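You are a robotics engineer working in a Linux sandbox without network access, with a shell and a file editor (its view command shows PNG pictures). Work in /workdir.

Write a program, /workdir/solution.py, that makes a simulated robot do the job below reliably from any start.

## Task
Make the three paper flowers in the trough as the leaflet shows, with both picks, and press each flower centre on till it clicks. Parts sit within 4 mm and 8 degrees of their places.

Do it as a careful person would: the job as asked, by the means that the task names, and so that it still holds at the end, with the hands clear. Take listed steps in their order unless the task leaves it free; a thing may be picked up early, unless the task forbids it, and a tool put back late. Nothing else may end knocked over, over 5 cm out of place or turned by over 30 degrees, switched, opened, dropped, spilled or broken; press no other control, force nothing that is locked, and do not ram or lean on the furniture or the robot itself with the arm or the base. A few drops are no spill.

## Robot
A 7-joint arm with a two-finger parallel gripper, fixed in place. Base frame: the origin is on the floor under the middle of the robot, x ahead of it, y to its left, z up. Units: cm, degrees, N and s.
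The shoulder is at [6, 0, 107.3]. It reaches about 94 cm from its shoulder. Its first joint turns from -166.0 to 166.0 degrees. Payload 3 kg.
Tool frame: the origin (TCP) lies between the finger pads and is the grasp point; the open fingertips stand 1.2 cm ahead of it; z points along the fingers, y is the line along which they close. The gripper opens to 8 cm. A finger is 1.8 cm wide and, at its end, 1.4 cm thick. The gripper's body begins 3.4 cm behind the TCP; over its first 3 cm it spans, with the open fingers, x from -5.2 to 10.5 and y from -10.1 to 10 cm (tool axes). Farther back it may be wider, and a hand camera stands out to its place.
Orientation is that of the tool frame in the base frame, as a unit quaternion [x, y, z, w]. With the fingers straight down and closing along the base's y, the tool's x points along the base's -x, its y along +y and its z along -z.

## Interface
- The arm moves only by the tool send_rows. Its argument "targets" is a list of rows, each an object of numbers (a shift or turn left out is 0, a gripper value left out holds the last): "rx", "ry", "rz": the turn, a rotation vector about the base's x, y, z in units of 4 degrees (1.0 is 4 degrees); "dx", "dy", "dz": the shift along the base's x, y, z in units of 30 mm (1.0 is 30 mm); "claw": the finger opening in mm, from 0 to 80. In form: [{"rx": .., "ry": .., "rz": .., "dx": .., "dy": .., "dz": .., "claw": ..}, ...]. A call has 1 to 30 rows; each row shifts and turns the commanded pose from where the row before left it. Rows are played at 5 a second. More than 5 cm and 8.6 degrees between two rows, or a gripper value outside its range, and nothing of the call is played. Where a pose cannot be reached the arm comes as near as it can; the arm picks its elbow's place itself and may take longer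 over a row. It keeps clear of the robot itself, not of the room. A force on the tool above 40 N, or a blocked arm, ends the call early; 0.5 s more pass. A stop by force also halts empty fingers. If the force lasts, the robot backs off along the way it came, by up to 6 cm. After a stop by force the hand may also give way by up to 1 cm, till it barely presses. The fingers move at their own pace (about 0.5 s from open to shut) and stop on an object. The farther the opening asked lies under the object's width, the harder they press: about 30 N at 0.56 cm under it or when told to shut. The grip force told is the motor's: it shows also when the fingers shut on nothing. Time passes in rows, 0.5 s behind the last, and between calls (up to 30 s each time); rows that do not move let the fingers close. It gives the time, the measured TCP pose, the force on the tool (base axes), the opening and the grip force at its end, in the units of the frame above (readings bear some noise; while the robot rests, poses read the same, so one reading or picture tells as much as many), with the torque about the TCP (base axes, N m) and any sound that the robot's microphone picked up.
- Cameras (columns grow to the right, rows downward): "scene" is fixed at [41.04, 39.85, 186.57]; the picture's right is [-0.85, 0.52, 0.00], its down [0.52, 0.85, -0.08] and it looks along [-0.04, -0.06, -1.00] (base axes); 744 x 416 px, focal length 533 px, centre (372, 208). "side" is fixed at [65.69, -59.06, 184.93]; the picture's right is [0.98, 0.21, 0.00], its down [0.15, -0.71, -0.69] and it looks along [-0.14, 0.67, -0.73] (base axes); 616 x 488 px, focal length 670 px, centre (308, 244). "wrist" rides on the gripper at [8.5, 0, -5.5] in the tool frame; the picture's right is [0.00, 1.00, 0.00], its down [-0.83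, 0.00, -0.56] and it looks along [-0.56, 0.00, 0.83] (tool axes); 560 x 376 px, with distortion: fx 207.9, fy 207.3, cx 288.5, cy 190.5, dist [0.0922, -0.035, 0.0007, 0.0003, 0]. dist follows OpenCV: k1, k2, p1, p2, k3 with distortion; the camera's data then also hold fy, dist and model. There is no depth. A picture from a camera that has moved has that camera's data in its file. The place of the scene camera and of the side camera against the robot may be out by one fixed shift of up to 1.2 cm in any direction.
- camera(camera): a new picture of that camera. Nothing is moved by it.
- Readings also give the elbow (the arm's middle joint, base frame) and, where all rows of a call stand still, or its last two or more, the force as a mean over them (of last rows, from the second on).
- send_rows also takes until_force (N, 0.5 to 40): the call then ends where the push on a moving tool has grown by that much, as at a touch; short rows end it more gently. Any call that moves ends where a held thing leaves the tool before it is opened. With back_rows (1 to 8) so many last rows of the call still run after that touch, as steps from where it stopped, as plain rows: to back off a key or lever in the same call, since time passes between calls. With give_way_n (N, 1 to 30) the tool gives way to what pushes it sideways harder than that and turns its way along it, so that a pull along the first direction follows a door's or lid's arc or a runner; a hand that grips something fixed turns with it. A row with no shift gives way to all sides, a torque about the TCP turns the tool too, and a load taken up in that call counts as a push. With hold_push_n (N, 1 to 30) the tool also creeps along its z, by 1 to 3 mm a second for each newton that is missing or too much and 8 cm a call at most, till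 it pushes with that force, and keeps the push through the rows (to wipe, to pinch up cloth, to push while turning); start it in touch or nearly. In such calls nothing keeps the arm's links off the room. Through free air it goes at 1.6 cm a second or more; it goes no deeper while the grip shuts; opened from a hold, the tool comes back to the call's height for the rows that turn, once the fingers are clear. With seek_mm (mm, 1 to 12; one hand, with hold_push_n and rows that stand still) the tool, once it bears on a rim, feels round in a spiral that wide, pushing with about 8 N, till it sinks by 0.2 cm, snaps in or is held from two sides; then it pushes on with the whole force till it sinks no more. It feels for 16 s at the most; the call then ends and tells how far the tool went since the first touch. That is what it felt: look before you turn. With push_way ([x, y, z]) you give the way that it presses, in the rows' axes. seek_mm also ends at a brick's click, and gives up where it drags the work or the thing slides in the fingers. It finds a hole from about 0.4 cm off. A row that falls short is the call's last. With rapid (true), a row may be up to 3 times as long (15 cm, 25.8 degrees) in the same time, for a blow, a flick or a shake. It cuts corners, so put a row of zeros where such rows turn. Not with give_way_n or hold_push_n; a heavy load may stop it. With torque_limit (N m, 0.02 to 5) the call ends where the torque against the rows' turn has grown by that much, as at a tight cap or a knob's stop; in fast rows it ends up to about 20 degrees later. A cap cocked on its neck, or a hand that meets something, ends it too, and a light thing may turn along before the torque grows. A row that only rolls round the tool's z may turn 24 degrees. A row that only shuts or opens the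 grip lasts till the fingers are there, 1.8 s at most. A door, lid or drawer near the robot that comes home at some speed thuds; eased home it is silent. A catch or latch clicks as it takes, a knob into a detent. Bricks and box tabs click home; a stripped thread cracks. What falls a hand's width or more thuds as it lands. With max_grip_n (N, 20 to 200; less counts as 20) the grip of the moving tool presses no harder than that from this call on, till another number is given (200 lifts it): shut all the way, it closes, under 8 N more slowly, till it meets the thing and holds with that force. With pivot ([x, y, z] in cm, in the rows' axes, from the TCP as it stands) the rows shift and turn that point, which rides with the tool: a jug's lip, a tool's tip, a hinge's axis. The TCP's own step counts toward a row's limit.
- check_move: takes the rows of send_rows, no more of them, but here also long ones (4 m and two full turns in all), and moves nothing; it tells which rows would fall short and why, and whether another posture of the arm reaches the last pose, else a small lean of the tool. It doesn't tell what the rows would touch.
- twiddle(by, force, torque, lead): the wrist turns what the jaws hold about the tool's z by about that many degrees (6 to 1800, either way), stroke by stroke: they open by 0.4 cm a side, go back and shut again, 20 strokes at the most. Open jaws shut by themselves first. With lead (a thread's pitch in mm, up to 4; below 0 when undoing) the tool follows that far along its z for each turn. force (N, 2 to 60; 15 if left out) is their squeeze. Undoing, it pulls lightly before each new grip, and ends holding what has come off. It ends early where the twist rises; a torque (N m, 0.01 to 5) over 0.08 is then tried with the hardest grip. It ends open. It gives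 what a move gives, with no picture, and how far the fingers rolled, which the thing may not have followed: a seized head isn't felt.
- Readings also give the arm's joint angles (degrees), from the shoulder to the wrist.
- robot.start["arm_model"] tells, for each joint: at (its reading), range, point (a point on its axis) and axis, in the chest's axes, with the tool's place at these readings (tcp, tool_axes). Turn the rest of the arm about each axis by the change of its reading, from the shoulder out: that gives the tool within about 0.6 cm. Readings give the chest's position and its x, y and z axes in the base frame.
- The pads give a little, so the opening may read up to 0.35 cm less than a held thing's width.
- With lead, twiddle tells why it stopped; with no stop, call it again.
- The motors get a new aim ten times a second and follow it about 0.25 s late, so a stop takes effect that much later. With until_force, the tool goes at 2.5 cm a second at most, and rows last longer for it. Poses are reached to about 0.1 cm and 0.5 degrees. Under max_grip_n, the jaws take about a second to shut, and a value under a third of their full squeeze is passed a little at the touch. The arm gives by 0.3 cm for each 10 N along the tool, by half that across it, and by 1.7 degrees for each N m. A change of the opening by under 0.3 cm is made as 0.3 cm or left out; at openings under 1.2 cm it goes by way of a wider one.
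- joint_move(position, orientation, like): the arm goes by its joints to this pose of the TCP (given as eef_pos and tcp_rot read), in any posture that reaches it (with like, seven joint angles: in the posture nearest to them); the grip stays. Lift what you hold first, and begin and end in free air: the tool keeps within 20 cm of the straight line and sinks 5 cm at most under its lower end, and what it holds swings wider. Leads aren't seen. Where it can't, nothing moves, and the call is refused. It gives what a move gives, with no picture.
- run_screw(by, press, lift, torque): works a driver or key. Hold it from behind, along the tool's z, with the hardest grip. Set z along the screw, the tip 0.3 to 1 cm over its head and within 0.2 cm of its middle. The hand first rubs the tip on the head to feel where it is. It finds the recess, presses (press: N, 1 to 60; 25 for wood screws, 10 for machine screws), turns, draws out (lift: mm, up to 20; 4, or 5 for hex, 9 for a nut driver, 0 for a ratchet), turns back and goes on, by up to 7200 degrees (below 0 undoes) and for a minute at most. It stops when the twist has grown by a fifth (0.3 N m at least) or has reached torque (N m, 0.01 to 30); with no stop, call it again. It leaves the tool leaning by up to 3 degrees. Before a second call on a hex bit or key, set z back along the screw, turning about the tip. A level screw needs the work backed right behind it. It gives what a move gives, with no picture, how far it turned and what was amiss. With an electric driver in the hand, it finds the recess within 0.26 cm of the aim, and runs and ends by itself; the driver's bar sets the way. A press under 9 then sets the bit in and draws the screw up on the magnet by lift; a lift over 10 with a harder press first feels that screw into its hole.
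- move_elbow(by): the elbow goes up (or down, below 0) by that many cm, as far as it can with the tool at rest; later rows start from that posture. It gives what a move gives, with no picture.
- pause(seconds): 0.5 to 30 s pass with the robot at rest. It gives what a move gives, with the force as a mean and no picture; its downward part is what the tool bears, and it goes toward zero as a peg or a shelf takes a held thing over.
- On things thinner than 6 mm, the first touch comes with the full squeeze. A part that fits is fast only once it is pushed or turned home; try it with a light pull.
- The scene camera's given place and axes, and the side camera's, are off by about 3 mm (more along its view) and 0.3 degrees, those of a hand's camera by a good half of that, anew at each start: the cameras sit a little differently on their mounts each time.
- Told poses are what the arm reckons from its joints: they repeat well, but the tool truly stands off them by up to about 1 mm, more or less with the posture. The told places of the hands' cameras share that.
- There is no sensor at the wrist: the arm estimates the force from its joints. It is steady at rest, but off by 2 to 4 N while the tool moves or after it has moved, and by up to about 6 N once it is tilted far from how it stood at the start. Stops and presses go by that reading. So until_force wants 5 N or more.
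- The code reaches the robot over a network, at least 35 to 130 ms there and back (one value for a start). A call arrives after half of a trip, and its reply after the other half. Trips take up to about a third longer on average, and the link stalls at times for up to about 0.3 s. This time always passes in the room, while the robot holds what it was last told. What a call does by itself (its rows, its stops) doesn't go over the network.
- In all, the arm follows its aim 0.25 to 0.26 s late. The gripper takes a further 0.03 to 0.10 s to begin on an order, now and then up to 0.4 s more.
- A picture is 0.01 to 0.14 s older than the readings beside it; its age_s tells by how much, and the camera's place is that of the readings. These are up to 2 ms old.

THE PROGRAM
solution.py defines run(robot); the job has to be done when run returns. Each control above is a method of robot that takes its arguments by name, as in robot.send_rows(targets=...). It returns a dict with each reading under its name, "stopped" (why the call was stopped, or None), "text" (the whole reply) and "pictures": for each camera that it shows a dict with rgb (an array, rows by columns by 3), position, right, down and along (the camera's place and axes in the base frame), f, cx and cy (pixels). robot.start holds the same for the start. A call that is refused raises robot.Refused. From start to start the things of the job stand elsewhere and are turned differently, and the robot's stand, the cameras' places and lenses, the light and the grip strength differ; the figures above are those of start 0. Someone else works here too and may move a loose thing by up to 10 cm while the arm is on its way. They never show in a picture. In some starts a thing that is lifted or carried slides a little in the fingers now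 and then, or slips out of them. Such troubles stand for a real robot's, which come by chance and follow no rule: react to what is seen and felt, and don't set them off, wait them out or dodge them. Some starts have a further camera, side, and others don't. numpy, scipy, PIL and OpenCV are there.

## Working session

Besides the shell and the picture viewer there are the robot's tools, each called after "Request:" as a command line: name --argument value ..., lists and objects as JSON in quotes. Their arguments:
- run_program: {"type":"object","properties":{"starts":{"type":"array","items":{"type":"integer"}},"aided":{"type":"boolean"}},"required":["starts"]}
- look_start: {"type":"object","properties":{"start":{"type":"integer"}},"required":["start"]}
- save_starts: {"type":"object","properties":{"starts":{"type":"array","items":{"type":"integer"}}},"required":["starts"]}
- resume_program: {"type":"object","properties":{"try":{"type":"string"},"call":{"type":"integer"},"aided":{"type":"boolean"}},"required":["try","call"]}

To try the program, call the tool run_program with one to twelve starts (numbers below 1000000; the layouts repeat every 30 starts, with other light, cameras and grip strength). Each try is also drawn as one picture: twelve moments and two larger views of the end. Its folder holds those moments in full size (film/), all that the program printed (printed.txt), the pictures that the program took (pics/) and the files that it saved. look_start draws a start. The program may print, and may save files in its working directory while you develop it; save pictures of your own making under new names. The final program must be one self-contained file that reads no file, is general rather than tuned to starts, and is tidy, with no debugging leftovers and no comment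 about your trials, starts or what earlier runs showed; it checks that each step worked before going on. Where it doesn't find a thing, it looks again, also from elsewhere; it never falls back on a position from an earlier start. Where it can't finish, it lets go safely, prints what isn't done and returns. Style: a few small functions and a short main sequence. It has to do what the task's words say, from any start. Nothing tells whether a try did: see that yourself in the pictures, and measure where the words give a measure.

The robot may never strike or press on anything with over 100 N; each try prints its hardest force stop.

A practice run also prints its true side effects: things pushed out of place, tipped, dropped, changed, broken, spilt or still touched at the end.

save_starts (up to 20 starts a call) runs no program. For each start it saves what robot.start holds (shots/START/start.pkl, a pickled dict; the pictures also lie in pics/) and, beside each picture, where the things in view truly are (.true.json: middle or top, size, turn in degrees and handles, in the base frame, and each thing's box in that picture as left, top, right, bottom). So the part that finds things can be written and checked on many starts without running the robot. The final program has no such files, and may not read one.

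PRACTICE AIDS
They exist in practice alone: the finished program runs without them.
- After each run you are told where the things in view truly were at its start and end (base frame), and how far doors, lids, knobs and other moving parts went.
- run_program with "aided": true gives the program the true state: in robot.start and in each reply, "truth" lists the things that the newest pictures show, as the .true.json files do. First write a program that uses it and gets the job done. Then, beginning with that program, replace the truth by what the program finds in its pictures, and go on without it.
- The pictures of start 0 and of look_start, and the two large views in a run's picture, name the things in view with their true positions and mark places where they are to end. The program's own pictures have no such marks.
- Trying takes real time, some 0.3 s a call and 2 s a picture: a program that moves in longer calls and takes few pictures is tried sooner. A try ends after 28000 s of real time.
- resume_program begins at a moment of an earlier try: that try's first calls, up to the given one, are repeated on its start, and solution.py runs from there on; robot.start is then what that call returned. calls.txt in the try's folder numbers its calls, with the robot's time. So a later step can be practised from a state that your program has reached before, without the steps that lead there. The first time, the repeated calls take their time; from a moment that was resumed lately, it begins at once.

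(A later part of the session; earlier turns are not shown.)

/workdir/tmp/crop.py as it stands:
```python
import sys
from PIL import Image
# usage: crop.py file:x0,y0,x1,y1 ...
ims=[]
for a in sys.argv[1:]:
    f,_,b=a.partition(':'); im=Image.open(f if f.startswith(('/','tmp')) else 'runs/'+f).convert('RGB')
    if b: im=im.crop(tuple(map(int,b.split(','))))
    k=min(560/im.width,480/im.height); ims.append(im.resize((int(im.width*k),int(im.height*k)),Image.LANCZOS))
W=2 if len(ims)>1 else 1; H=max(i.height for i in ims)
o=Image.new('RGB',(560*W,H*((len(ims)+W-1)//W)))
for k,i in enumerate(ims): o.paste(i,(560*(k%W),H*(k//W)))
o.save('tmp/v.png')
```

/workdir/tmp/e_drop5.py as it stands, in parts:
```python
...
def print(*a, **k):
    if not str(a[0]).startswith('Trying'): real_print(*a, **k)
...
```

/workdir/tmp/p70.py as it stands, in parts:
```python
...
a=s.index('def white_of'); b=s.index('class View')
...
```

```bash
cd /workdir && grep -v '^    #' runs/076_start1056/log.txt | grep -n -E 'cream|TROUBLE' | cut -c1-150 | head -70; ls runs/076_start1056/ | grep cream | head -30
```

```text
347:TROUBLE the white ring did not go on
382:TROUBLE the white ring did not go on
408:TROUBLE the white ring is not in the hand
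475: p179 found cream centre 0.18 [73.45 35.71 76.99] yaw 44.2 tilt 90.0 
510: p194 found cream centre 0.13 [48.62 18.78 74.51] yaw -0.6 tilt 0.0 
544: p209 found cream centre 0.15 [73.32 35.49 77.32] yaw 47.0 tilt 90.0 
545: p211 close cream centre 0.32 [74.52 36.19 75.75] yaw 39.3 tilt 89.9 
546: p213 found cream centre 0.12 [75.63 33.5  77.05] yaw 35.7 tilt 90.0 
547: p215 close cream centre 0.32 [73.88 36.45 76.05] yaw 45.6 tilt 90.0 
548: p217 found cream centre 0.08 [ 72.79 -11.49  80.73] yaw -46.2 tilt 90.1 
549: p219 found cream centre 0.15 [62.93 33.09 74.67] yaw 1.2 tilt 0.0 
550: p221 close cream centre 0.22 [61.25 31.73 75.04] yaw -1.0 tilt 0.1 
551: p223 found cream centre 0.13 [83.44 26.36 75.08] yaw -2.0 tilt 0.0 
552: p225 close cream centre 0.43 [82.65 26.7  76.06] yaw 79.1 tilt 90.0 
553: p227 found cream centre 0.15 [69.3  39.23 75.9 ] yaw -53.8 tilt 90.0 
554: p229 close cream centre 0.26 [68.58 38.9  75.26] yaw 1.3 tilt 0.0 
555: p231 found cream centre 0.08 [35.22 25.71 75.8 ] yaw -134.5 tilt 90.0 
556: p233 found cream centre 0.11 [47.19 61.23 76.85] yaw -2.8 tilt 0.0 
557: p235 close cream centre 0.14 [47.38 62.77 75.87] yaw 0.0 tilt 0.0 
558: p237 found cream centre 0.10 [32.39 78.79 76.73] yaw -127.0 tilt 90.0 
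559: p239 close cream centre 0.09 [33.2  78.25 76.99] yaw -0.1 tilt 0.0 
560: p241 found cream centre 0.24 [71.51 15.08 76.64] yaw -134.5 tilt 90.0 
561: p243 close cream centre 0.36 [70.98 15.63 75.73] yaw -0.7 tilt 0.2 
562: p245 found cream centre 0.32 [71.33 15.32 76.73] yaw -132.1 tilt 90.0 
563: p247 close cream centre 0.43 [71.68 15.27 76.26] yaw -135.4 tilt 90.1 
564: p249 found cream centre 0.28 [71.37 15.85 76.14] yaw 136.4 tilt 90.0 
565: p251 close cream centre 0.45 [71.43 15.02 77.04] yaw -134.3 tilt 90.0 
566: p253 found cream centre 0.34 [71.26 15.62 76.36] yaw 134.5 tilt 90.0 
567: p255 close cream centre 0.31 [70.86 15.56 76.1 ] yaw -0.1 tilt 0.1 
568: p257 found cream centre 0.26 [70.4  14.89 76.31] yaw 135.9 tilt 90.1 
569: p259 close cream centre 0.35 [70.95 15.63 75.76] yaw 0.5 tilt 0.0 
570: p261 found cream centre 0.22 [79.32 19.46 76.32] yaw 0.9 tilt 0.1 
571: p263 close cream centre 0.43 [77.19 20.75 79.81] yaw 41.5 tilt 89.9 
572: p265 found cream centre 0.19 [41.21 24.81 81.  ] yaw 144.3 tilt 90.0 
573: p267 close cream centre 0.65 [41.1  26.09 79.56] yaw 51.2 tilt 90.0 
574:#952 PLAN cream centre 35.00 None
576:#952 PLAN cream centre 35.00 None
578:#952 PLAN cream centre 35.00 None
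580:#952 PLAN cream centre 35.00 None
582:#952 PLAN cream centre 35.00 None
584:#952 PLAN cream centre 35.00 None
585:#952 PLAN cream centre 35.00 None
586:TROUBLE no room to take the cream centre
588: p270 found cream centre 0.14 [41.83  8.23 78.41] yaw 2.9 tilt 0.0 
589: p272 close cream centre 0.13 [42.78  7.68 75.62] yaw 0.4 tilt 0.0 
590: p274 found cream centre 0.05 [40.17 20.9  76.08] yaw 44.7 tilt 90.0 
591: p276 found cream centre 0.13 [66.54 36.47 75.35] yaw 139.8 tilt 90.0 
592: p278 close cream centre 0.35 [68.74 38.91 74.04] yaw -1.1 tilt 0.0 
593: p280 found cream centre 0.18 [66.62 36.75 75.6 ] yaw 0.4 tilt 0.0 
594: p282 close cream centre 0.17 [63.18 33.79 75.14] yaw 0.9 tilt 0.0 
595: p284 found cream centre 0.14 [44.93 62.1  78.39] yaw 41.1 tilt 90.0 
596: p286 close cream centre 0.10 [47.5  62.8  75.65] yaw 0.8 tilt 0.0 
597: p288 found cream centre 0.31 [84.93 25.44 76.26] yaw -125.4 tilt 90.0 
598: p290 close cream centre 0.55 [84.77 26.29 75.4 ] yaw 37.7 tilt 90.0 
599: p292 found cream centre 0.07 [ 73.22 -11.93  79.98] yaw -44.4 tilt 90.0 
600: p294 found cream centre 0.16 [20.56 53.4  75.3 ] yaw 158.9 tilt 90.0 
601: p296 close cream centre 0.23 [20.8  54.18 74.94] yaw 0.9 tilt 0.0 
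602: p298 found cream centre 0.27 [84.42 26.31 75.3 ] yaw -120.6 tilt 90.0 
603: p300 close cream centre 0.50 [85.02 25.57 75.  ] yaw 0.1 tilt 0.0 
604: p302 found cream centre 0.18 [43.93  6.72 76.76] yaw -45.4 tilt 90.0 
605: p304 close cream centre 0.16 [43.44  5.65 76.4 ] yaw 0.2 tilt 0.1 
606: p306 found cream centre 0.18 [42.27 25.03 80.97] yaw -125.8 tilt 90.0 
607: p308 close cream centre 0.62 [40.98 26.01 79.7 ] yaw 56.6 tilt 90.0 
608:#1070 PLAN cream centre 35.00 None
610:#1070 PLAN cream centre 35.00 None
612:#1070 PLAN cream centre 35.00 None
614:#1070 PLAN cream centre 35.00 None
616:#1070 PLAN cream centre 35.00 None
618:#1070 PLAN cream centre 35.00 None
619:#1070 PLAN cream centre 35.00 None
d179_found_cream_centre.jpg
d194_found_cream_centre.jpg
d209_found_cream_centre.jpg
d211_close_cream_centre.jpg
d213_found_cream_centre.jpg
d215_close_cream_centre.jpg
d217_found_cream_centre.jpg
d219_found_cream_centre.jpg
d221_close_cream_centre.jpg
d223_found_cream_centre.jpg
d225_close_cream_centre.jpg
d227_found_cream_centre.jpg
d229_close_cream_centre.jpg
d231_found_cream_centre.jpg
d233_found_cream_centre.jpg
d235_close_cream_centre.jpg
d237_found_cream_centre.jpg
d239_close_cream_centre.jpg
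d241_found_cream_centre.jpg
d243_close_cream_centre.jpg
d245_found_cream_centre.jpg
d247_close_cream_centre.jpg
d249_found_cream_centre.jpg
d251_close_cream_centre.jpg
d253_found_cream_centre.jpg
d255_close_cream_centre.jpg
d257_found_cream_centre.jpg
d259_close_cream_centre.jpg
d261_found_cream_centre.jpg
d263_close_cream_centre.jpg
```

```bash
cd /workdir && grep -v '^    #' runs/075_start1086/log.txt | grep -E 'cream' | head -8 | cut -c1-140; python3 tmp/crop.py 076_start1056/d209_found_cream_centre.jpg 076_start1056/d288_found_cream_centre.jpg 076_start1056/d290_close_cream_centre.jpg 076_start1056/d267_close_cream_centre.jpg || cat tmp/crop.py
```

```text
 p143 found cream centre 0.14 [73.21 37.41 75.35] yaw -0.7 tilt 0.0 
 p155 found cream centre 0.19 [69.41 39.6  76.4 ] yaw 49.3 tilt 90.0 
 p168 found cream centre 0.08 [60.1   4.51 76.79] yaw 40.1 tilt 90.0 
 p170 found cream centre 0.06 [72.7  32.96 79.36] yaw -123.9 tilt 90.0 
 p172 found cream centre 0.14 [65.24 36.32 77.31] yaw -43.2 tilt 90.0 
 p174 close cream centre 0.26 [63.94 35.01 75.04] yaw -0.7 tilt 0.1 
 p176 found cream centre 0.04 [66.18 -2.02 75.01] yaw 0.7 tilt 0.0 
 p178 found cream centre 0.52 [84.09 26.04 75.85] yaw 60.3 tilt 90.0 
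```

View /workdir/tmp/v.png

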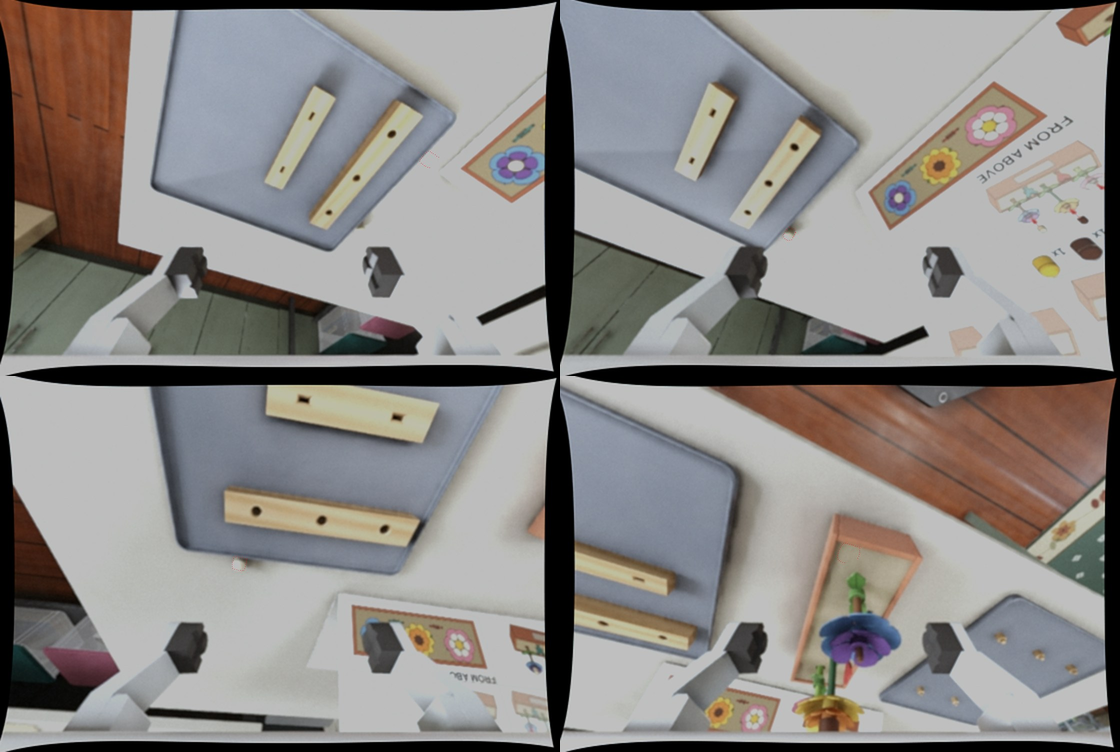

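```bash
cd /workdir && rm -rf src_v73 && cp -r src src_v73 && ./build.sh final && awk 'length>120{print FILENAME": "FNR": "length}' solution.py; python3 - <<'E'
import ast,re
src=open('/workdir/solution.py').read()
t=ast.parse(src)
names=set()
for n in ast.walk(t):
    if isinstance(n,(ast.FunctionDef,ast.ClassDef)): names.add(n.name)
    if isinstance(n,ast.Name) and isinstance(n.ctx,ast.Store): names.add(n.id)
    if isinstance(n,ast.Attribute) and isinstance(n.ctx,ast.Store): names.add(n.attr)
    if isinstance(n,ast.arg): names.add(n.arg)
print([n for n in names if len(re.findall(r'\b'+n+r'\b',src))<2])
for f in ast.walk(t):
    if isinstance(f,ast.FunctionDef):
        st={n.id for n in ast.walk(f) if isinstance(n,ast.Name) and isinstance(n.ctx,ast.Store)}|{a.arg for a in f.args.args}
        ld={n.id for n in ast.walk(f) if isinstance(n,ast.Name) and isinstance(n.ctx,ast.Load)}
        if st-ld-{'_','self'}: print(f.name,st-ld-{'_','self'})
E
sed -n 421,522p src/e_job.py; sed -n 554,615p src/e_job.py; ./build.sh
```

```text
1465 solution.py
solution.py: 136: 121
solution.py: 198: 121
['run']
                arm.jaws(2.2)
                arm.go(raised(arm.aim, 4), step=1)
                return True
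        for thing, pose in riders.items():
            thing.put(pose)
        return False

    def push_leaflet(self, part):
        """Pushes the leaflet back a little, at its foot, if the hand can then get at the part."""
        arm, start = self.arm, self.leaflet.pose
        back, side = bearing(start[:3, 1]), carry(inv(start), part.pose[:3, 3])[0]
        hands = [hand_at(carry(start, (x * np.sign(side), 1.5, 1.8)), back + heading, lean)
                 for x in (16, 13, 10) for heading, lean in ((0, 12), (0, 22), (180, -35))]
        hand, move = self.easiest(hands, 0, ())[1], shift(*carry(turn(z=back), (4, 0, 0)))
        self.leaflet.put(move @ start)
        if hand is None or self.plan_grasp(part)[1] is None:
            self.leaflet.put(start)
            return False
        self.travel(raised(hand, 2), 0)
        arm.go(hand, step=1, until_force=12)
        arm.play(path(arm.aim, move @ hand, 0.3), until_force=15)
        arm.go(raised(hand, 2), step=1)
        self.find_leaflet()
        return True

    def drag(self, part):
        """Draws a part that the jaws cannot get round to a better spot, with the shut fingertips pressed on it."""
        arm, start, core = self.arm, part.pose, carry(part.pose, part.pieces[0])
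        top, around = (*core.mean(0)[:2], core[:, 2].max()), self.obstacles(core[0], [part])[:-1]
        flat = level(start) if part.kind in ('leaves', 'ring') else start
        hands = [hand_at(top, heading, lean) @ shift(-0.92 * np.sign(lean), y, -1.15)
                 for heading in range(0, 360, 10) for lean in (0, 12, 22, -25, -35, -43) for y in (0, 0.6, -0.6)]
        moves = [shift(*carry(turn(z=angle), (way, 0, 0))) for way in (4, 2.5) for angle in range(0, 360, 30)]
        sweeps = [[carry(shift(*t * move[:3, 3]) @ raised(start, 0.6), part.solid) for t in (0.5, 1)] for move in moves]
        options = []
        for k in np.argsort([-clearance(np.vstack(sweep), around) for sweep in sweeps])[:8]:
            part.put(raised(moves[k] @ flat, self.sunk(part, moves[k] @ flat)))
            hand = self.easiest(hands, 0, [part], 16, move=moves[k])[1]
            if hand is not None:
                options.append((self.plan_grasp(part)[0] + len(options), hand, moves[k]))
        part.put(start)
        if not options:
            raise Trouble(f'no room to take the {part.name}')
        _, hand, move = min(options, key=lambda option: option[0])
        self.travel(raised(hand, 3), 0)
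        arm.go(raised(hand, 1), step=1, until_force=12)
        arm.play(path(arm.aim, raised(hand, -1.2), 0.1), until_force=5)
        arm.play([raised(arm.aim, -0.15)])
        arm.play(path(arm.aim, move @ arm.aim, 0.3), until_force=12)
        arm.go(raised(arm.aim, 4), step=1)
        part.taken = True

    def tip_over(self, ring):
        """Pushes a ring that stands on edge over backward, so that it lies face up; tells whether there was room."""
        back = turn(z=bearing(-ring.pose[:3, 2]))
        start, move = carry(ring.pose, ring.middle) + carry(back, (-2.5, 0, 2.35)), shift(*carry(back, (3, 0, 0)))
        hands = [hand_at(start, bearing(back[:3, 0]) + heading) for heading in range(0, 360, 90)]
        hand = self.easiest(hands, 0, [ring], move=move)[1]
        if hand is not None:
            self.travel(hand, 0)
            self.arm.play(path(hand, move @ hand, 0.15), until_force=6)
            self.arm.go(raised(self.arm.aim, 4), step=1)
        return hand is not None

    def take(self, part, grasp):
        """Grips the part and sees how it sits in the hand, while its height is still known; then lifts it."""
        arm = self.arm
        part.put(part.pose)
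        self.grip(part, grasp)
        self.held, self.hold, self.origin = part, inv(arm.pose) @ part.pose, arm.aim
        self.hold[1, 3], part.taken, part.offset = inv(grasp)[1, 3], True, 0.0
        part.put(None)
        hold, share = best_fit(part, [shift(x) @ self.hold for x in (0, 0.3, -0.3)], [arm.look().from_tool()],
                               (0.1, 0.04, 0.005, 1, 0.3, 3), 0.6, frame=np.eye(4), reaches=CLOSE,
                               above=2.5 if part.base is self.trough else -9)
        note('rest', part, share, hold, self.hold)
        if share > 0.6:
            # Seen edge-on in the hand, a flat part is measured less well than it was from above.
            doubt = np.clip((self.hold - hold)[0, 3], -0.2, 0.2) * (0.55 if part.kind in ('leaves', 'ring') else 0)
            self.hold = shift(doubt) @ hold
        self.first_hold = self.hold
        if arm.gap < part.width - 0.7:
            raise Trouble(f'the jaws missed the {part.name}')
        arm.go(raised(arm.aim, 3.7), step=0.8)

    def see_held(self, view):
        """Measures how the part sits in the hand, where it may slide down or swivel between the pads."""
        part = self.held
        pads = shift(*carry(self.first_hold, (0, 0, part.size[2]))) if part.kind == 'ring' else shift(z=0.6)
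        swivels = {'centre': (0,), 'ring': (0, 10, -10, 20, -20, 33, -33)}.get(part.kind, (0, 10, -10, 20, -20))
        rolls = (0, 8, -8, 16, -16) if part.kind == 'pick' else (0,)
        holds = [pads @ turn(x, y) @ inv(pads) @ self.first_hold for y in swivels for x in rolls]
        holds += [self.first_hold @ turn(z=spin) for spin in (12, -12, 24, -24) if part.kind == 'leaves']
        holds = [raised(hold, z) for z in (0, 0.3, 0.6, -0.3) for hold in holds]
        hold, share = best_fit(part, holds, [view.from_tool()], (0.005, 0.04, 0.2, 2, 3 if any(swivels) else 0.3, 3),
                               0.6, 0.15, frame=pads, reaches=CLOSE)
        note('held', part, view, share, hold, self.hold)
        if share < 0.4 or self.arm.gap < max(part.width - 0.7, 0.3):
            raise Trouble(f'the {part.name} is not in the hand')
        self.hold, part.last_place = hold, carry(view.tool, hold[:3, 3])
        if has_slipped(self.first_hold, hold):
            self.first_hold = hold

    def line_up(self, part, release, gap):
        """Brings the held part to gap above its place, by looks from the side and from above; gives the way down."""
        arm = self.arm
        self.keep_low(release)
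        spin = level(inv(level(part.base.pose @ part.seat)) @ release @ self.hold)
        spin = placed_at(spin, np.zeros(3))
        way = gap + self.mouth(part)[2, 3] - (release @ self.hold)[2, 3]
        for _ in range(3):
            above = raised(self.mouth(part) @ spin, gap) @ inv(self.hold)
            aside = raised(above, max(OVER_ALL - self.mouth(part)[2, 3] - gap, 0)) @ shift(y=6)
            aside = min(aside, aside @ shift(y=-12), key=lambda pose: norm(pose[:3, 3] - SHOULDER))
            self.travel(aside if tilt_of(aside) > 150 else vantage(self.trough.pose[:3, 3], 98))
            views = [arm.look()]
            self.see_held(views[0])
            if self.see_base(part, views):
                break
            self.find_trough()
        else:
            raise Trouble(f'the place of the {part.name} was not seen')
        self.travel(raised(self.mouth(part) @ spin, gap) @ inv(self.hold))
        arm.settle(arm.aim)
        for _ in range(5):
            views[1:] = [arm.look()]
            self.see_held(views[1])
            if not self.see_base(part, views):
                self.find_trough()
                raise Trouble(f'the place of the {part.name} was lost from sight')
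            now, goal = views[1].tool @ self.hold, raised(self.mouth(part) @ spin, gap)
            miss, twist = (goal - now)[:3, 3], turn_of(goal @ inv(now))
            note('miss', miss, twist)
            if norm(miss[:2]) < 0.04 and norm(twist) < 2:
                break
            arm.settle((goal @ inv(now) if norm(twist) > 2 else shift(*miss)) @ arm.aim)
        else:
            miss[:] = 0
        return shift(*miss) @ arm.aim, way

    def put_in(self, part, release):
        """Lowers the part into its place and lets go. After a miss it aims off along the camera's view."""
        arm = self.arm
        gap = 2.5 if part.kind == 'ring' else 1.0
        start, way = self.line_up(part, release, gap)
        if part.offset:
            start = shift(*carry(turn(z=heading_of(start)), (part.offset, 0, 0))) @ start
            arm.settle(start)
        if part.kind == 'ring':
            self.thread(part, raised(start, -gap))
            arm.go(raised(start, -way), step=0.4)
        elif not arm.play(path(arm.aim, raised(start, -way), 0.4), until_force=6):
            if start[2, 3] - arm.pose[2, 3] < min(way - 0.4, gap + 0.7):
                arm.go(start, step=1)
                part.offset = next(part.offsets)
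                raise Trouble(f'the {part.name} did not go in')
            arm.play([raised(arm.aim, 0.2)])
        part.put(part.base.pose @ part.seat, part.base)
        self.let_go(part)

    def thread(self, ring, touch):
        """Eases a ring over its stem's tip. If it meets the tip, it swivels toward it in the light grip."""
        hold = self.hold
        for depth in 0.2, 0.45:
1557 solution.py
```

Request:
run_program --starts '[204,205,206,207,208,209,210,211,212,217,218,219]'

```text
start 204: the program ran to its end; ended at 1004 s after 925 calls; force stops 0; side effects: none; picture: runs/077_start204/film.png
truly, at the start (base frame, cm): flower trough middle [60.8, 48.8, 77.4], turned -74.0 degrees; short stem middle [83.5, 31.4, 79.9], turned -42.0 degrees; leaf pair middle [37.6, 53.0, 76.7], turned -50.0 degrees; large petal ring middle [42.4, 71.9, 76.9], turned -40.0 degrees; small petal ring middle [43.1, 59.5, 76.8], turned -40.0 degrees; long stem middle [88.3, 27.0, 81.4], turned -42.0 degrees; leaf pair middle [31.1, 58.5, 76.7], turned -35.0 degrees; large petal ring middle [35.9, 77.4, 76.9], turned -40.0 degrees; small petal ring middle [36.6, 65.0, 76.8], turned -40.0 degrees; medium stem middle [78.7, 35.8, 80.6], turned -42.0 degrees; leaf pair middle [24.6, 64.0, 76.7], turned -20.0 degrees; large petal ring middle [49.0, 66.3, 76.9], turned -40.0 degrees; small petal ring middle [30.2, 70.5, 76.8], turned -40.0 degrees; heart pick middle [80.0, 22.4, 78.3], turned -42.0 degrees; butterfly pick middle [74.5, 27.4, 78.3], turned -42.0 degrees; flower centre middle [65.7, 17.2, 76.3], turned -179.0 degrees
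truly, at the end (base frame, cm): flower trough middle [60.8, 48.8, 77.4], turned -74.0 degrees; short stem middle [59.3, 56.2, 81.5], turned 14.0 degrees; leaf pair middle [61.4, 49.0, 81.5], turned -54.0 degrees; large petal ring middle [59.3, 56.1, 83.9], turned -16.0 degrees; small petal ring middle [59.3, 56.1, 84.7], turned -75.0 degrees; long stem middle [61.4, 49.0, 83.0], turned 13.0 degrees; leaf pair middle [59.3, 56.1, 81.5], turned -54.0 degrees; large petal ring middle [61.4, 49.0, 86.9], turned -38.0 degrees; small petal ring middle [61.5, 49.0, 87.7], turned -72.0 degrees; medium stem middle [63.5, 41.7, 82.2], turned -18.0 degrees; leaf pair middle [63.5, 41.7, 81.5], turned -53.0 degrees; large petal ring middle [63.6, 41.8, 85.4], turned -1.0 degrees; small petal ring middle [63.5, 41.7, 86.2], turned -73.0 degrees; heart pick middle [57.9, 51.8, 79.9], turned -74.0 degrees; butterfly pick middle [59.9, 44.6, 79.9], turned -74.0 degrees; flower centre middle [59.3, 56.2, 85.9], turned -147.0 degrees
calls 925 pics 175 cpu 98 done 17

start 205: the program ran to its end; ended at 1021 s after 977 calls; force stops 0; side effects: none; picture: runs/077_start205/film.png
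truly, at the start (base frame, cm): flower trough middle [60.5, 45.6, 77.4], turned 63.0 degrees; short stem middle [83.4, 28.5, 79.9], turned -46.0 degrees; leaf pair middle [39.8, 50.4, 76.7], turned -57.0 degrees; large petal ring middle [46.7, 68.6, 76.9], turned -47.0 degrees; small petal ring middle [46.0, 56.2, 76.8], turned -47.0 degrees; long stem middle [88.0, 23.9, 81.4], turned -46.0 degrees; leaf pair middle [34.0, 56.6, 76.7], turned -42.0 degrees; large petal ring middle [40.9, 74.8, 76.9], turned -47.0 degrees; small petal ring middle [40.2, 62.4, 76.8], turned -47.0 degrees; medium stem middle [78.9, 33.2, 80.6], turned -46.0 degrees; leaf pair middle [28.2, 62.7, 76.7], turned -27.0 degrees; large petal ring middle [52.6, 62.3, 76.9], turned -47.0 degrees; small petal ring middle [34.4, 68.5, 76.8], turned -47.0 degrees; heart pick middle [79.4, 19.7, 78.3], turned -46.0 degrees; butterfly pick middle [74.2, 25.1, 78.3], turned -46.0 degrees; flower centre middle [82.4, 15.2, 76.3], turned 178.0 degrees
truly, at the end (base frame, cm): flower trough middle [60.5, 45.6, 77.4], turned 63.0 degrees; short stem middle [56.6, 39.1, 81.5], turned 5.0 degrees; leaf pair middle [56.6, 39.1, 81.5], turned -97.0 degrees; large petal ring middle [56.6, 39.2, 83.9], turned -116.0 degrees; small petal ring middle [56.6, 39.2, 84.7], turned -57.0 degrees; long stem middle [60.0, 45.8, 83.0], turned 12.0 degrees; leaf pair middle [60.0, 45.8, 81.5], turned -96.0 degrees; large petal ring middle [60.0, 45.8, 86.9], turned -46.0 degrees; small petal ring middle [60.1, 45.8, 87.7], turned -71.0 degrees; medium stem middle [63.4, 52.5, 82.2], turned -13.0 degrees; leaf pair middle [63.4, 52.5, 81.5], turned -97.0 degrees; large petal ring middle [63.4, 52.4, 85.4], turned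 -83.0 degrees; small petal ring middle [63.3, 52.4, 86.2], turned -154.0 degrees; heart pick middle [60.7, 41.3, 79.9], turned 63.0 degrees; butterfly pick middle [64.0, 48.0, 79.9], turned 63.0 degrees; flower centre middle [56.6, 39.1, 85.9], turned 122.0 degrees
calls 977 pics 182 cpu 104 done 17

start 206: the program ran to its end; ended at 970 s after 820 calls; force stops 0; side effects: none; picture: runs/077_start206/film.png
truly, at the start (base frame, cm): flower trough middle [59.1, 41.0, 77.4], turned -151.0 degrees; short stem middle [81.3, 27.7, 79.9], turned -47.0 degrees; leaf pair middle [33.3, 47.1, 76.7], turned -58.0 degrees; large petal ring middle [40.6, 65.1, 76.9], turned -48.0 degrees; small petal ring middle [39.6, 52.8, 76.8], turned -48.0 degrees; long stem middle [85.7, 22.9, 81.4], turned -47.0 degrees; leaf pair middle [27.6, 53.4, 76.7], turned -43.0 degrees; large petal ring middle [35.0, 71.4, 76.9], turned -48.0 degrees; small petal ring middle [33.9, 59.1, 76.8], turned -48.0 degrees; medium stem middle [76.9, 32.5, 80.6], turned -47.0 degrees; leaf pair middle [21.9, 59.8, 76.7], turned -28.0 degrees; large petal ring middle [46.4, 58.7, 76.9], turned -48.0 degrees; small petal ring middle [28.3, 65.4, 76.8], turned -48.0 degrees; heart pick middle [77.1, 19.0, 78.3], turned -47.0 degrees; butterfly pick middle [72.0, 24.5, 78.3], turned -47.0 degrees; flower centre middle [76.6, 10.6, 76.3], turned -112.0 degrees
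truly, at the end (base frame, cm): flower trough middle [59.1, 41.0, 77.4], turned -151.0 degrees; short stem middle [65.9, 44.1, 81.5], turned -48.0 degrees; leaf pair middle [65.9, 44.1, 81.5], turned -130.0 degrees; large petal ring middle [66.0, 44.2, 83.9], turned -151.0 degrees; small petal ring middle [65.9, 44.2, 84.7], turned -91.0 degrees; long stem middle [59.4, 40.4, 83.0], turned -4.0 degrees; leaf pair middle [59.4, 40.4, 81.5], turned -130.0 degrees; large petal ring middle [59.4, 40.4, 86.9], turned -78.0 degrees; small petal ring middle [59.4, 40.4, 87.7], turned -60.0 degrees; medium stem middle [52.9, 36.7, 82.2], turned -16.0 degrees; leaf pair middle [52.8, 36.8, 81.5], turned -130.0 degrees; large petal ring middle [52.8, 36.7, 85.4], turned -150.0 degrees; small petal ring middle [52.9, 36.7, 86.2], turned -77.0 degrees; heart pick middle [61.4, 44.5, 79.9], turned 30.0 degrees; butterfly pick middle [54.8, 40.8, 79.9], turned 29.0 degrees; flower centre middle [65.9, 44.1, 85.9], turned -82.0 degrees
calls 820 pics 167 cpu 90 done 17

start 207: the program ran to its end; ended at 1104 s after 790 calls; force stops 0; side effects: none; picture: runs/077_start207/film.png
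truly, at the start (base frame, cm): flower trough middle [52.9, 36.3, 77.4], turned 6.0 degrees; short stem middle [81.0, 21.8, 79.9], turned -43.0 degrees; leaf pair middle [31.8, 43.1, 76.7], turned -53.0 degrees; large petal ring middle [37.5, 61.6, 76.9], turned -43.0 degrees; small petal ring middle [37.6, 49.3, 76.8], turned -43.0 degrees; long stem middle [85.7, 17.3, 81.4], turned -43.0 degrees; leaf pair middle [25.6, 48.9, 76.7], turned -38.0 degrees; large petal ring middle [31.3, 67.4, 76.9], turned -43.0 degrees; small petal ring middle [31.4, 55.1, 76.8], turned -43.0 degrees; medium stem middle [76.3, 26.2, 80.6], turned -43.0 degrees; leaf pair middle [19.4, 54.7, 76.7], turned -23.0 degrees; large petal ring middle [43.8, 55.8, 76.9], turned -43.0 degrees; small petal ring middle [25.3, 60.8, 76.8], turned -43.0 degrees; heart pick middle [77.4, 12.8, 78.3], turned -43.0 degrees; butterfly pick middle [71.9, 18.0, 78.3], turned -43.0 degrees; flower centre middle [65.9, 6.4, 76.3], turned -88.0 degrees
truly, at the end (base frame, cm): flower trough middle [52.9, 36.3, 77.4], turned 6.0 degrees; short stem middle [45.4, 36.1, 81.5], turned 48.0 degrees; leaf pair middle [45.4, 36.1, 81.5], turned -153.0 degrees; large petal ring middle [45.4, 36.1, 83.9], turned 5.0 degrees; small petal ring middle [45.4, 36.1, 84.7], turned -175.0 degrees; long stem middle [52.9, 36.9, 83.0], turned -9.0 degrees; leaf pair middle [52.9, 36.9, 81.5], turned -154.0 degrees; large petal ring middle [52.9, 36.9, 86.9], turned -101.0 degrees; small petal ring middle [52.9, 37.0, 87.7], turned -38.0 degrees; medium stem middle [60.3, 37.7, 82.2], turned -60.0 degrees; leaf pair middle [60.3, 37.7, 81.5], turned -152.0 degrees; large petal ring middle [60.3, 37.7, 85.4], turned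 -137.0 degrees; small petal ring middle [60.4, 37.7, 86.2], turned -64.0 degrees; heart pick middle [49.4, 33.9, 79.9], turned 6.0 degrees; butterfly pick middle [56.9, 34.7, 79.9], turned 6.0 degrees; flower centre middle [45.4, 36.1, 85.9], turned -41.0 degrees
calls 790 pics 199 cpu 102 done 17

start 208: the program ran to its end; ended at 1049 s after 779 calls; force stops 0; side effects: none; picture: runs/077_start208/film.png
truly, at the start (base frame, cm): flower trough middle [56.7, 24.7, 77.4], turned 52.0 degrees; short stem middle [81.6, 13.0, 79.9], turned -49.0 degrees; leaf pair middle [36.1, 33.0, 76.7], turned -55.0 degrees; large petal ring middle [42.3, 51.4, 76.9], turned -45.0 degrees; small petal ring middle [42.1, 39.0, 76.8], turned -45.0 degrees; long stem middle [85.9, 8.1, 81.4], turned -49.0 degrees; leaf pair middle [30.0, 38.9, 76.7], turned -40.0 degrees; large petal ring middle [36.2, 57.4, 76.9], turned -45.0 degrees; small petal ring middle [36.0, 45.0, 76.8], turned -45.0 degrees; medium stem middle [77.3, 17.9, 80.6], turned -49.0 degrees; leaf pair middle [24.0, 44.9, 76.7], turned -25.0 degrees; large petal ring middle [48.4, 45.4, 76.9], turned -45.0 degrees; small petal ring middle [30.0, 50.9, 76.8], turned -45.0 degrees; heart pick middle [77.2, 4.4, 78.3], turned -49.0 degrees; butterfly pick middle [72.2, 10.0, 78.3], turned -49.0 degrees; flower centre middle [86.6, 2.4, 76.3], turned -65.0 degrees
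truly, at the end (base frame, cm): flower trough middle [56.7, 24.7, 77.4], turned 52.0 degrees; short stem middle [51.5, 19.2, 81.5], turned -54.0 degrees; leaf pair middle [51.6, 19.2, 81.5], turned -108.0 degrees; large petal ring middle [51.6, 19.3, 83.9], turned -68.0 degrees; small petal ring middle [51.6, 19.3, 84.7], turned -68.0 degrees; long stem middle [56.2, 25.1, 83.0], turned -4.0 degrees; leaf pair middle [56.2, 25.1, 81.5], turned -108.0 degrees; large petal ring middle [56.2, 25.1, 86.9], turned -93.0 degrees; small petal ring middle [56.2, 25.1, 87.7], turned -84.0 degrees; medium stem middle [60.9, 31.0, 82.2], turned -23.0 degrees; leaf pair middle [60.9, 31.0, 81.5], turned -108.0 degrees; large petal ring middle [60.9, 30.9, 85.4], turned -92.0 degrees; small petal ring middle [60.9, 31.0, 86.2], turned -91.0 degrees; heart pick middle [55.9, 20.5, 79.9], turned 52.0 degrees; butterfly pick middle [60.6, 26.4, 79.9], turned 51.0 degrees; flower centre middle [51.5, 19.2, 85.9], turned -30.0 degrees
calls 779 pics 179 cpu 94 done 17

start 209: the program ran to its end; ended at 1042 s after 962 calls; force stops 0; side effects: none; picture: runs/077_start209/film.png
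truly, at the start (base frame, cm): flower trough middle [64.3, 34.2, 77.4], turned -177.0 degrees; short stem middle [89.7, 20.1, 79.9], turned -46.0 degrees; leaf pair middle [41.7, 41.3, 76.7], turned -59.0 degrees; large petal ring middle [49.4, 59.1, 76.9], turned -49.0 degrees; small petal ring middle [48.1, 46.8, 76.8], turned -49.0 degrees; long stem middle [94.2, 15.5, 81.4], turned -46.0 degrees; leaf pair middle [36.2, 47.7, 76.7], turned -44.0 degrees; large petal ring middle [43.9, 65.6, 76.9], turned -49.0 degrees; small petal ring middle [42.6, 53.3, 76.8], turned -49.0 degrees; medium stem middle [85.3, 24.8, 80.6], turned -46.0 degrees; leaf pair middle [30.6, 54.2, 76.7], turned -29.0 degrees; large petal ring middle [55.0, 52.6, 76.9], turned -49.0 degrees; small petal ring middle [37.1, 59.7, 76.8], turned -49.0 degrees; heart pick middle [85.7, 11.4, 78.3], turned -46.0 degrees; butterfly pick middle [80.5, 16.8, 78.3], turned -46.0 degrees; flower centre middle [77.9, 11.2, 76.3], turned 66.0 degrees
truly, at the end (base frame, cm): flower trough middle [64.3, 34.2, 77.4], turned -177.0 degrees; short stem middle [71.8, 34.0, 81.5], turned 48.0 degrees; leaf pair middle [56.8, 33.3, 81.5], turned -158.0 degrees; large petal ring middle [71.8, 34.0, 83.9], turned -118.0 degrees; small petal ring middle [71.8, 34.0, 84.7], turned -117.0 degrees; long stem middle [64.3, 33.6, 83.0], turned 1.0 degrees; leaf pair middle [71.8, 34.0, 81.5], turned -156.0 degrees; large petal ring middle [64.3, 33.7, 86.9], turned -105.0 degrees; small petal ring middle [64.3, 33.7, 87.7], turned -86.0 degrees; medium stem middle [56.8, 33.3, 82.2], turned -62.0 degrees; leaf pair middle [64.3, 33.6, 81.5], turned -158.0 degrees; large petal ring middle [56.8, 33.3,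 85.4], turned -178.0 degrees; small petal ring middle [56.9, 33.3, 86.2], turned -105.0 degrees; heart pick middle [67.9, 36.4, 79.9], turned 3.0 degrees; butterfly pick middle [60.4, 36.1, 79.9], turned 3.0 degrees; flower centre middle [71.8, 34.0, 85.9], turned 82.0 degrees
Trying again: the green leaves is not in the hand
calls 962 pics 193 cpu 107 done 17

start 210: the program ran to its end; ended at 952 s after 787 calls; force stops 0; side effects: none; picture: runs/077_start210/film.png
truly, at the start (base frame, cm): flower trough middle [50.8, 32.3, 77.4], turned -110.0 degrees; short stem middle [77.1, 15.6, 79.9], turned -45.0 degrees; leaf pair middle [26.1, 41.4, 76.7], turned -56.0 degrees; large petal ring middle [32.8, 59.7, 76.9], turned -46.0 degrees; small petal ring middle [32.2, 47.3, 76.8], turned -46.0 degrees; long stem middle [81.7, 11.0, 81.4], turned -45.0 degrees; leaf pair middle [20.2, 47.5, 76.7], turned -41.0 degrees; large petal ring middle [26.9, 65.8, 76.9], turned -46.0 degrees; small petal ring middle [26.3, 53.4, 76.8], turned -46.0 degrees; medium stem middle [72.6, 20.2, 80.6], turned -45.0 degrees; leaf pair middle [14.3, 53.7, 76.7], turned -26.0 degrees; large petal ring middle [38.8, 53.5, 76.9], turned -46.0 degrees; small petal ring middle [20.5, 59.5, 76.8], turned -46.0 degrees; heart pick middle [73.3, 6.8, 78.3], turned -45.0 degrees; butterfly pick middle [68.0, 12.1, 78.3], turned -45.0 degrees; flower centre middle [59.8, 3.0, 76.3], turned 115.0 degrees
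truly, at the end (base frame, cm): flower trough middle [50.8, 32.3, 77.4], turned -110.0 degrees; short stem middle [53.9, 39.1, 81.5], turned 9.0 degrees; leaf pair middle [53.9, 39.1, 81.5], turned -89.0 degrees; large petal ring middle [53.9, 39.1, 83.9], turned -110.0 degrees; small petal ring middle [53.9, 39.1, 84.7], turned -48.0 degrees; long stem middle [51.4, 32.1, 83.0], turned -21.0 degrees; leaf pair middle [51.4, 32.1, 81.5], turned -90.0 degrees; large petal ring middle [51.4, 32.1, 86.9], turned -73.0 degrees; small petal ring middle [51.4, 32.1, 87.7], turned -65.0 degrees; medium stem middle [48.8, 25.0, 82.2], turned -34.0 degrees; leaf pair middle [48.8, 25.0, 81.5], turned -89.0 degrees; large petal ring middle [48.8, 25.0, 85.4], turned -110.0 degrees; small petal ring middle [48.8, 25.0, 86.2], turned -110.0 degrees; heart pick middle [50.2, 36.5, 79.9], turned 70.0 degrees; butterfly pick middle [47.7, 29.4, 79.9], turned 70.0 degrees; flower centre middle [53.9, 39.1, 85.9], turned 154.0 degrees
Trying again: the racks were not found
calls 787 pics 173 cpu 96 done 17

start 211: the program ran to its end; ended at 987 s after 832 calls; force stops 0; side effects: none; picture: runs/077_start211/film.png
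truly, at the start (base frame, cm): flower trough middle [48.9, 38.7, 77.4], turned -129.0 degrees; short stem middle [74.4, 27.8, 79.9], turned -41.0 degrees; leaf pair middle [25.1, 51.4, 76.7], turned -49.0 degrees; large petal ring middle [29.6, 70.3, 76.9], turned -39.0 degrees; small petal ring middle [30.5, 58.0, 76.8], turned -39.0 degrees; long stem middle [79.3, 23.5, 81.4], turned -41.0 degrees; leaf pair middle [18.5, 56.8, 76.7], turned -34.0 degrees; large petal ring middle [23.0, 75.7, 76.9], turned -39.0 degrees; small petal ring middle [23.9, 63.4, 76.8], turned -39.0 degrees; medium stem middle [69.6, 32.0, 80.6], turned -41.0 degrees; leaf pair middle [12.0, 62.1, 76.7], turned -19.0 degrees; large petal ring middle [36.3, 64.9, 76.9], turned -39.0 degrees; small petal ring middle [17.4, 68.7, 76.8], turned -39.0 degrees; heart pick middle [71.1, 18.7, 78.3], turned -41.0 degrees; butterfly pick middle [65.5, 23.6, 78.3], turned -41.0 degrees; flower centre middle [80.3, 14.2, 76.3], turned 88.0 degrees
truly, at the end (base frame, cm): flower trough middle [48.9, 38.7, 77.4], turned -129.0 degrees; short stem middle [54.0, 44.1, 81.5], turned -20.0 degrees; leaf pair middle [54.0, 44.1, 81.5], turned -109.0 degrees; large petal ring middle [54.1, 44.1, 83.9], turned -129.0 degrees; small petal ring middle [54.1, 44.1, 84.7], turned -69.0 degrees; long stem middle [49.3, 38.3, 83.0], turned -24.0 degrees; leaf pair middle [49.3, 38.3, 81.5], turned -110.0 degrees; large petal ring middle [49.4, 38.3, 86.9], turned -93.0 degrees; small petal ring middle [49.4, 38.3, 87.7], turned -39.0 degrees; medium stem middle [44.6, 32.4, 82.2], turned -36.0 degrees; leaf pair middle [44.6, 32.5, 81.5], turned -106.0 degrees; large petal ring middle [44.5, 32.4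, 85.4], turned -126.0 degrees; small petal ring middle [44.6, 32.4, 86.2], turned -57.0 degrees; heart pick middle [49.7, 42.8, 79.9], turned 51.0 degrees; butterfly pick middle [44.9, 37.0, 79.9], turned 51.0 degrees; flower centre middle [54.0, 44.1, 85.9], turned 126.0 degrees
Trying again: the cream centre did not go in
calls 832 pics 185 cpu 94 done 17

start 212: the program ran to its end; ended at 1178 s after 1035 calls; force stops 0; side effects: none; picture: runs/077_start212/film.png
truly, at the start (base frame, cm): flower trough middle [46.3, 40.2, 77.4], turned 167.0 degrees; short stem middle [73.3, 25.0, 79.9], turned -50.0 degrees; leaf pair middle [25.3, 50.4, 76.7], turned -51.0 degrees; large petal ring middle [30.5, 69.2, 76.9], turned -41.0 degrees; small petal ring middle [30.9, 56.8, 76.8], turned -41.0 degrees; long stem middle [77.5, 20.0, 81.4], turned -50.0 degrees; leaf pair middle [18.9, 56.0, 76.7], turned -36.0 degrees; large petal ring middle [24.1, 74.8, 76.9], turned -41.0 degrees; small petal ring middle [24.5, 62.4, 76.8], turned -41.0 degrees; medium stem middle [69.1, 30.0, 80.6], turned -50.0 degrees; leaf pair middle [12.5, 61.6, 76.7], turned -21.0 degrees; large petal ring middle [36.9, 63.5, 76.9], turned -41.0 degrees; small petal ring middle [18.2, 68.0, 76.8], turned -41.0 degrees; heart pick middle [68.7, 16.5, 78.3], turned -50.0 degrees; butterfly pick middle [63.9, 22.2, 78.3], turned -50.0 degrees; flower centre middle [75.1, 12.7, 76.3], turned 161.0 degrees
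truly, at the end (base frame, cm): flower trough middle [46.3, 40.2, 77.4], turned 167.0 degrees; short stem middle [53.4, 37.9, 81.5], turned -74.0 degrees; leaf pair middle [46.2, 39.6, 81.5], turned -173.0 degrees; large petal ring middle [53.4, 38.0, 83.9], turned -133.0 degrees; small petal ring middle [53.4, 38.0, 84.7], turned -13.0 degrees; long stem middle [46.1, 39.6, 83.0], turned -11.0 degrees; leaf pair middle [53.4, 37.9, 81.5], turned 7.0 degrees; large petal ring middle [46.2, 39.6, 86.9], turned -85.0 degrees; small petal ring middle [46.2, 39.6, 87.7], turned -57.0 degrees; medium stem middle [38.8, 41.3, 82.2], turned -12.0 degrees; leaf pair middle [38.8, 41.3, 81.5], turned -175.0 degrees; large petal ring middle [38.9, 41.3, 85.4], turned -49.0 degrees; small petal ring middle [38.8, 41.3, 86.2], turned -49.0 degrees; heart pick middle [50.4, 41.3, 79.9], turned -13.0 degrees; butterfly pick middle [43.0, 43.0, 79.9], turned -13.0 degrees; flower centre middle [53.4, 37.9, 85.9], turned -138.0 degrees
calls 1035 pics 194 cpu 216 done 17

start 217: the program ran to its end; ended at 990 s after 797 calls; force stops 0; side effects: none; picture: runs/077_start217/film.png
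truly, at the start (base frame, cm): flower trough middle [45.6, 47.0, 77.4], turned -130.0 degrees; short stem middle [68.5, 31.0, 79.9], turned -34.0 degrees; leaf pair middle [21.3, 56.7, 76.7], turned -55.0 degrees; large petal ring middle [27.7, 75.1, 76.9], turned -45.0 degrees; small petal ring middle [27.3, 62.8, 76.8], turned -45.0 degrees; long stem middle [73.9, 27.3, 81.4], turned -34.0 degrees; leaf pair middle [15.3, 62.7, 76.7], turned -40.0 degrees; large petal ring middle [21.6, 81.1, 76.9], turned -45.0 degrees; small petal ring middle [21.3, 68.8, 76.8], turned -45.0 degrees; medium stem middle [63.1, 34.6, 80.6], turned -34.0 degrees; leaf pair middle [9.3, 68.8, 76.7], turned -25.0 degrees; large petal ring middle [33.7, 69.1, 76.9], turned -45.0 degrees; small petal ring middle [15.3, 74.7, 76.8], turned -45.0 degrees; heart pick middle [66.4, 21.5, 78.3], turned -34.0 degrees; butterfly pick middle [60.1, 25.7, 78.3], turned -34.0 degrees; flower centre middle [71.4, 15.2, 76.3], turned -67.0 degrees
truly, at the end (base frame, cm): flower trough middle [45.6, 47.0, 77.4], turned -130.0 degrees; short stem middle [50.9, 52.3, 81.5], turned -16.0 degrees; leaf pair middle [50.8, 52.3, 81.5], turned -109.0 degrees; large petal ring middle [50.9, 52.3, 83.9], turned -130.0 degrees; small petal ring middle [50.9, 52.3, 84.7], turned -70.0 degrees; long stem middle [46.0, 46.6, 83.0], turned 4.0 degrees; leaf pair middle [46.0, 46.6, 81.5], turned -110.0 degrees; large petal ring middle [46.0, 46.5, 86.9], turned -58.0 degrees; small petal ring middle [46.0, 46.6, 87.7], turned -84.0 degrees; medium stem middle [41.1, 40.9, 82.2], turned -40.0 degrees; leaf pair middle [41.2, 40.9, 81.5], turned -110.0 degrees; large petal ring middle [41.1, 40.8, 85.4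], turned -130.0 degrees; small petal ring middle [41.2, 40.8, 86.2], turned -58.0 degrees; heart pick middle [46.5, 51.1, 79.9], turned 50.0 degrees; butterfly pick middle [41.6, 45.4, 79.9], turned 49.0 degrees; flower centre middle [50.9, 52.3, 85.9], turned -75.0 degrees
Trying again: the brown centre did not go in
calls 797 pics 190 cpu 98 done 17

start 218: the program ran to its end; ended at 684 s after 239 calls; force stops 0; side effects: none; picture: runs/077_start218/film.png
truly, at the start (base frame, cm): flower trough middle [46.6, 32.7, 77.4], turned -154.0 degrees; short stem middle [69.3, 23.0, 79.9], turned -44.0 degrees; leaf pair middle [23.4, 43.3, 76.7], turned -61.0 degrees; large petal ring middle [31.5, 61.0, 76.9], turned -51.0 degrees; small petal ring middle [30.0, 48.7, 76.8], turned -51.0 degrees; long stem middle [73.9, 18.5, 81.4], turned -44.0 degrees; leaf pair middle [18.0, 49.8, 76.7], turned -46.0 degrees; large petal ring middle [26.1, 67.5, 76.9], turned -51.0 degrees; small petal ring middle [24.6, 55.2, 76.8], turned -51.0 degrees; medium stem middle [64.6, 27.5, 80.6], turned -44.0 degrees; leaf pair middle [12.6, 56.4, 76.7], turned -31.0 degrees; large petal ring middle [37.0, 54.3, 76.9], turned -51.0 degrees; small petal ring middle [19.2, 61.7, 76.8], turned -51.0 degrees; heart pick middle [65.5, 14.1, 78.3], turned -44.0 degrees; butterfly pick middle [60.1, 19.3, 78.3], turned -44.0 degrees; flower centre middle [75.6, 22.7, 76.3], turned -177.0 degrees
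truly, at the end (base frame, cm): flower trough middle [46.6, 32.7, 77.4], turned -154.0 degrees; short stem middle [69.3, 23.0, 79.9], turned -44.0 degrees; leaf pair middle [23.4, 43.3, 76.7], turned -61.0 degrees; large petal ring middle [31.5, 61.0, 76.9], turned -51.0 degrees; small petal ring middle [30.0, 48.7, 76.8], turned -51.0 degrees; long stem middle [73.9, 18.5, 81.4], turned -44.0 degrees; leaf pair middle [18.0, 49.8, 76.7], turned -46.0 degrees; large petal ring middle [26.1, 67.5, 76.9], turned -51.0 degrees; small petal ring middle [24.6, 55.2, 76.8], turned -51.0 degrees; medium stem middle [64.6, 27.5, 80.6], turned -44.0 degrees; leaf pair middle [12.6, 56.4, 76.7], turned -31.0 degrees; large petal ring middle [37.0, 54.3, 76.9], turned -51.0 degrees; small petal ring middle [19.2, 61.7, 76.8], turned -51.0 degrees; heart pick middle [63.4, 20.3, 75.6], turned -121.0 degrees; butterfly pick middle [60.1, 19.3, 78.3], turned -44.0 degrees; flower centre middle [75.6, 22.7, 76.3], turned -177.0 degrees
Trying again: the red pick is not in the hand
Trying again: no room to take the red pick
Trying again: no room to take the red pick
Trying again: no room to take the red pick
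Trying again: no room to take the red pick
Trying again: no room to take the red pick
Trying again: no room to take the red pick
Trying again: no room to take the red pick
Not done (the red pick could not be set): red pick, teal pick, dark green stem, light brown stem, light green stem, green leaves, green leaves, green leaves, pink ring, yellow ring, blue ring, white ring, orange ring, purple ring, yellow centre, brown centre, cream centre
calls 239 pics 70 cpu 334 done 0

start 219: the program ran to its end; ended at 1086 s after 810 calls; force stops 0; side effects: none; picture: runs/077_start219/film.png
truly, at the start (base frame, cm): flower trough middle [56.1, 28.0, 77.4], turned 70.0 degrees; short stem middle [82.1, 20.1, 79.9], turned -49.0 degrees; leaf pair middle [28.3, 45.1, 76.7], turned -63.0 degrees; large petal ring middle [37.3, 62.4, 76.9], turned -53.0 degrees; small petal ring middle [35.1, 50.2, 76.8], turned -53.0 degrees; long stem middle [86.3, 15.2, 81.4], turned -49.0 degrees; leaf pair middle [23.2, 51.9, 76.7], turned -48.0 degrees; large petal ring middle [32.2, 69.2, 76.9], turned -53.0 degrees; small petal ring middle [30.1, 57.0, 76.8], turned -53.0 degrees; medium stem middle [77.8, 25.0, 80.6], turned -49.0 degrees; leaf pair middle [18.2, 58.8, 76.7], turned -33.0 degrees; large petal ring middle [42.4, 55.5, 76.9], turned -53.0 degrees; small petal ring middle [25.1, 63.8, 76.8], turned -53.0 degrees; heart pick middle [77.6, 11.6, 78.3], turned -49.0 degrees; butterfly pick middle [72.7, 17.2, 78.3], turned -49.0 degrees; flower centre middle [82.6, 10.1, 76.3], turned -92.0 degrees
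truly, at the end (base frame, cm): flower trough middle [56.1, 28.0, 77.4], turned 70.0 degrees; short stem middle [53.0, 21.2, 81.5], turned -16.0 degrees; leaf pair middle [53.1, 21.1, 81.5], turned -90.0 degrees; large petal ring middle [53.1, 21.2, 83.9], turned -109.0 degrees; small petal ring middle [53.1, 21.2, 84.7], turned -109.0 degrees; long stem middle [55.6, 28.2, 83.0], turned -26.0 degrees; leaf pair middle [55.5, 28.2, 81.5], turned -89.0 degrees; large petal ring middle [55.5, 28.3, 86.9], turned -110.0 degrees; small petal ring middle [55.6, 28.3, 87.7], turned -109.0 degrees; medium stem middle [58.1, 35.3, 82.2], turned -5.0 degrees; leaf pair middle [58.1, 35.3, 81.5], turned -87.0 degrees; large petal ring middle [58.2, 35.2, 85.4], turned -73.0 degrees; small petal ring middle [58.2, 35.3, 86.2], turned -73.0 degrees; heart pick middle [56.7, 23.8, 79.9], turned -110.0 degrees; butterfly pick middle [59.3, 30.9, 79.9], turned -110.0 degrees; flower centre middle [53.1, 21.2, 85.9], turned -35.0 degrees
calls 810 pics 183 cpu 101 done 17
```

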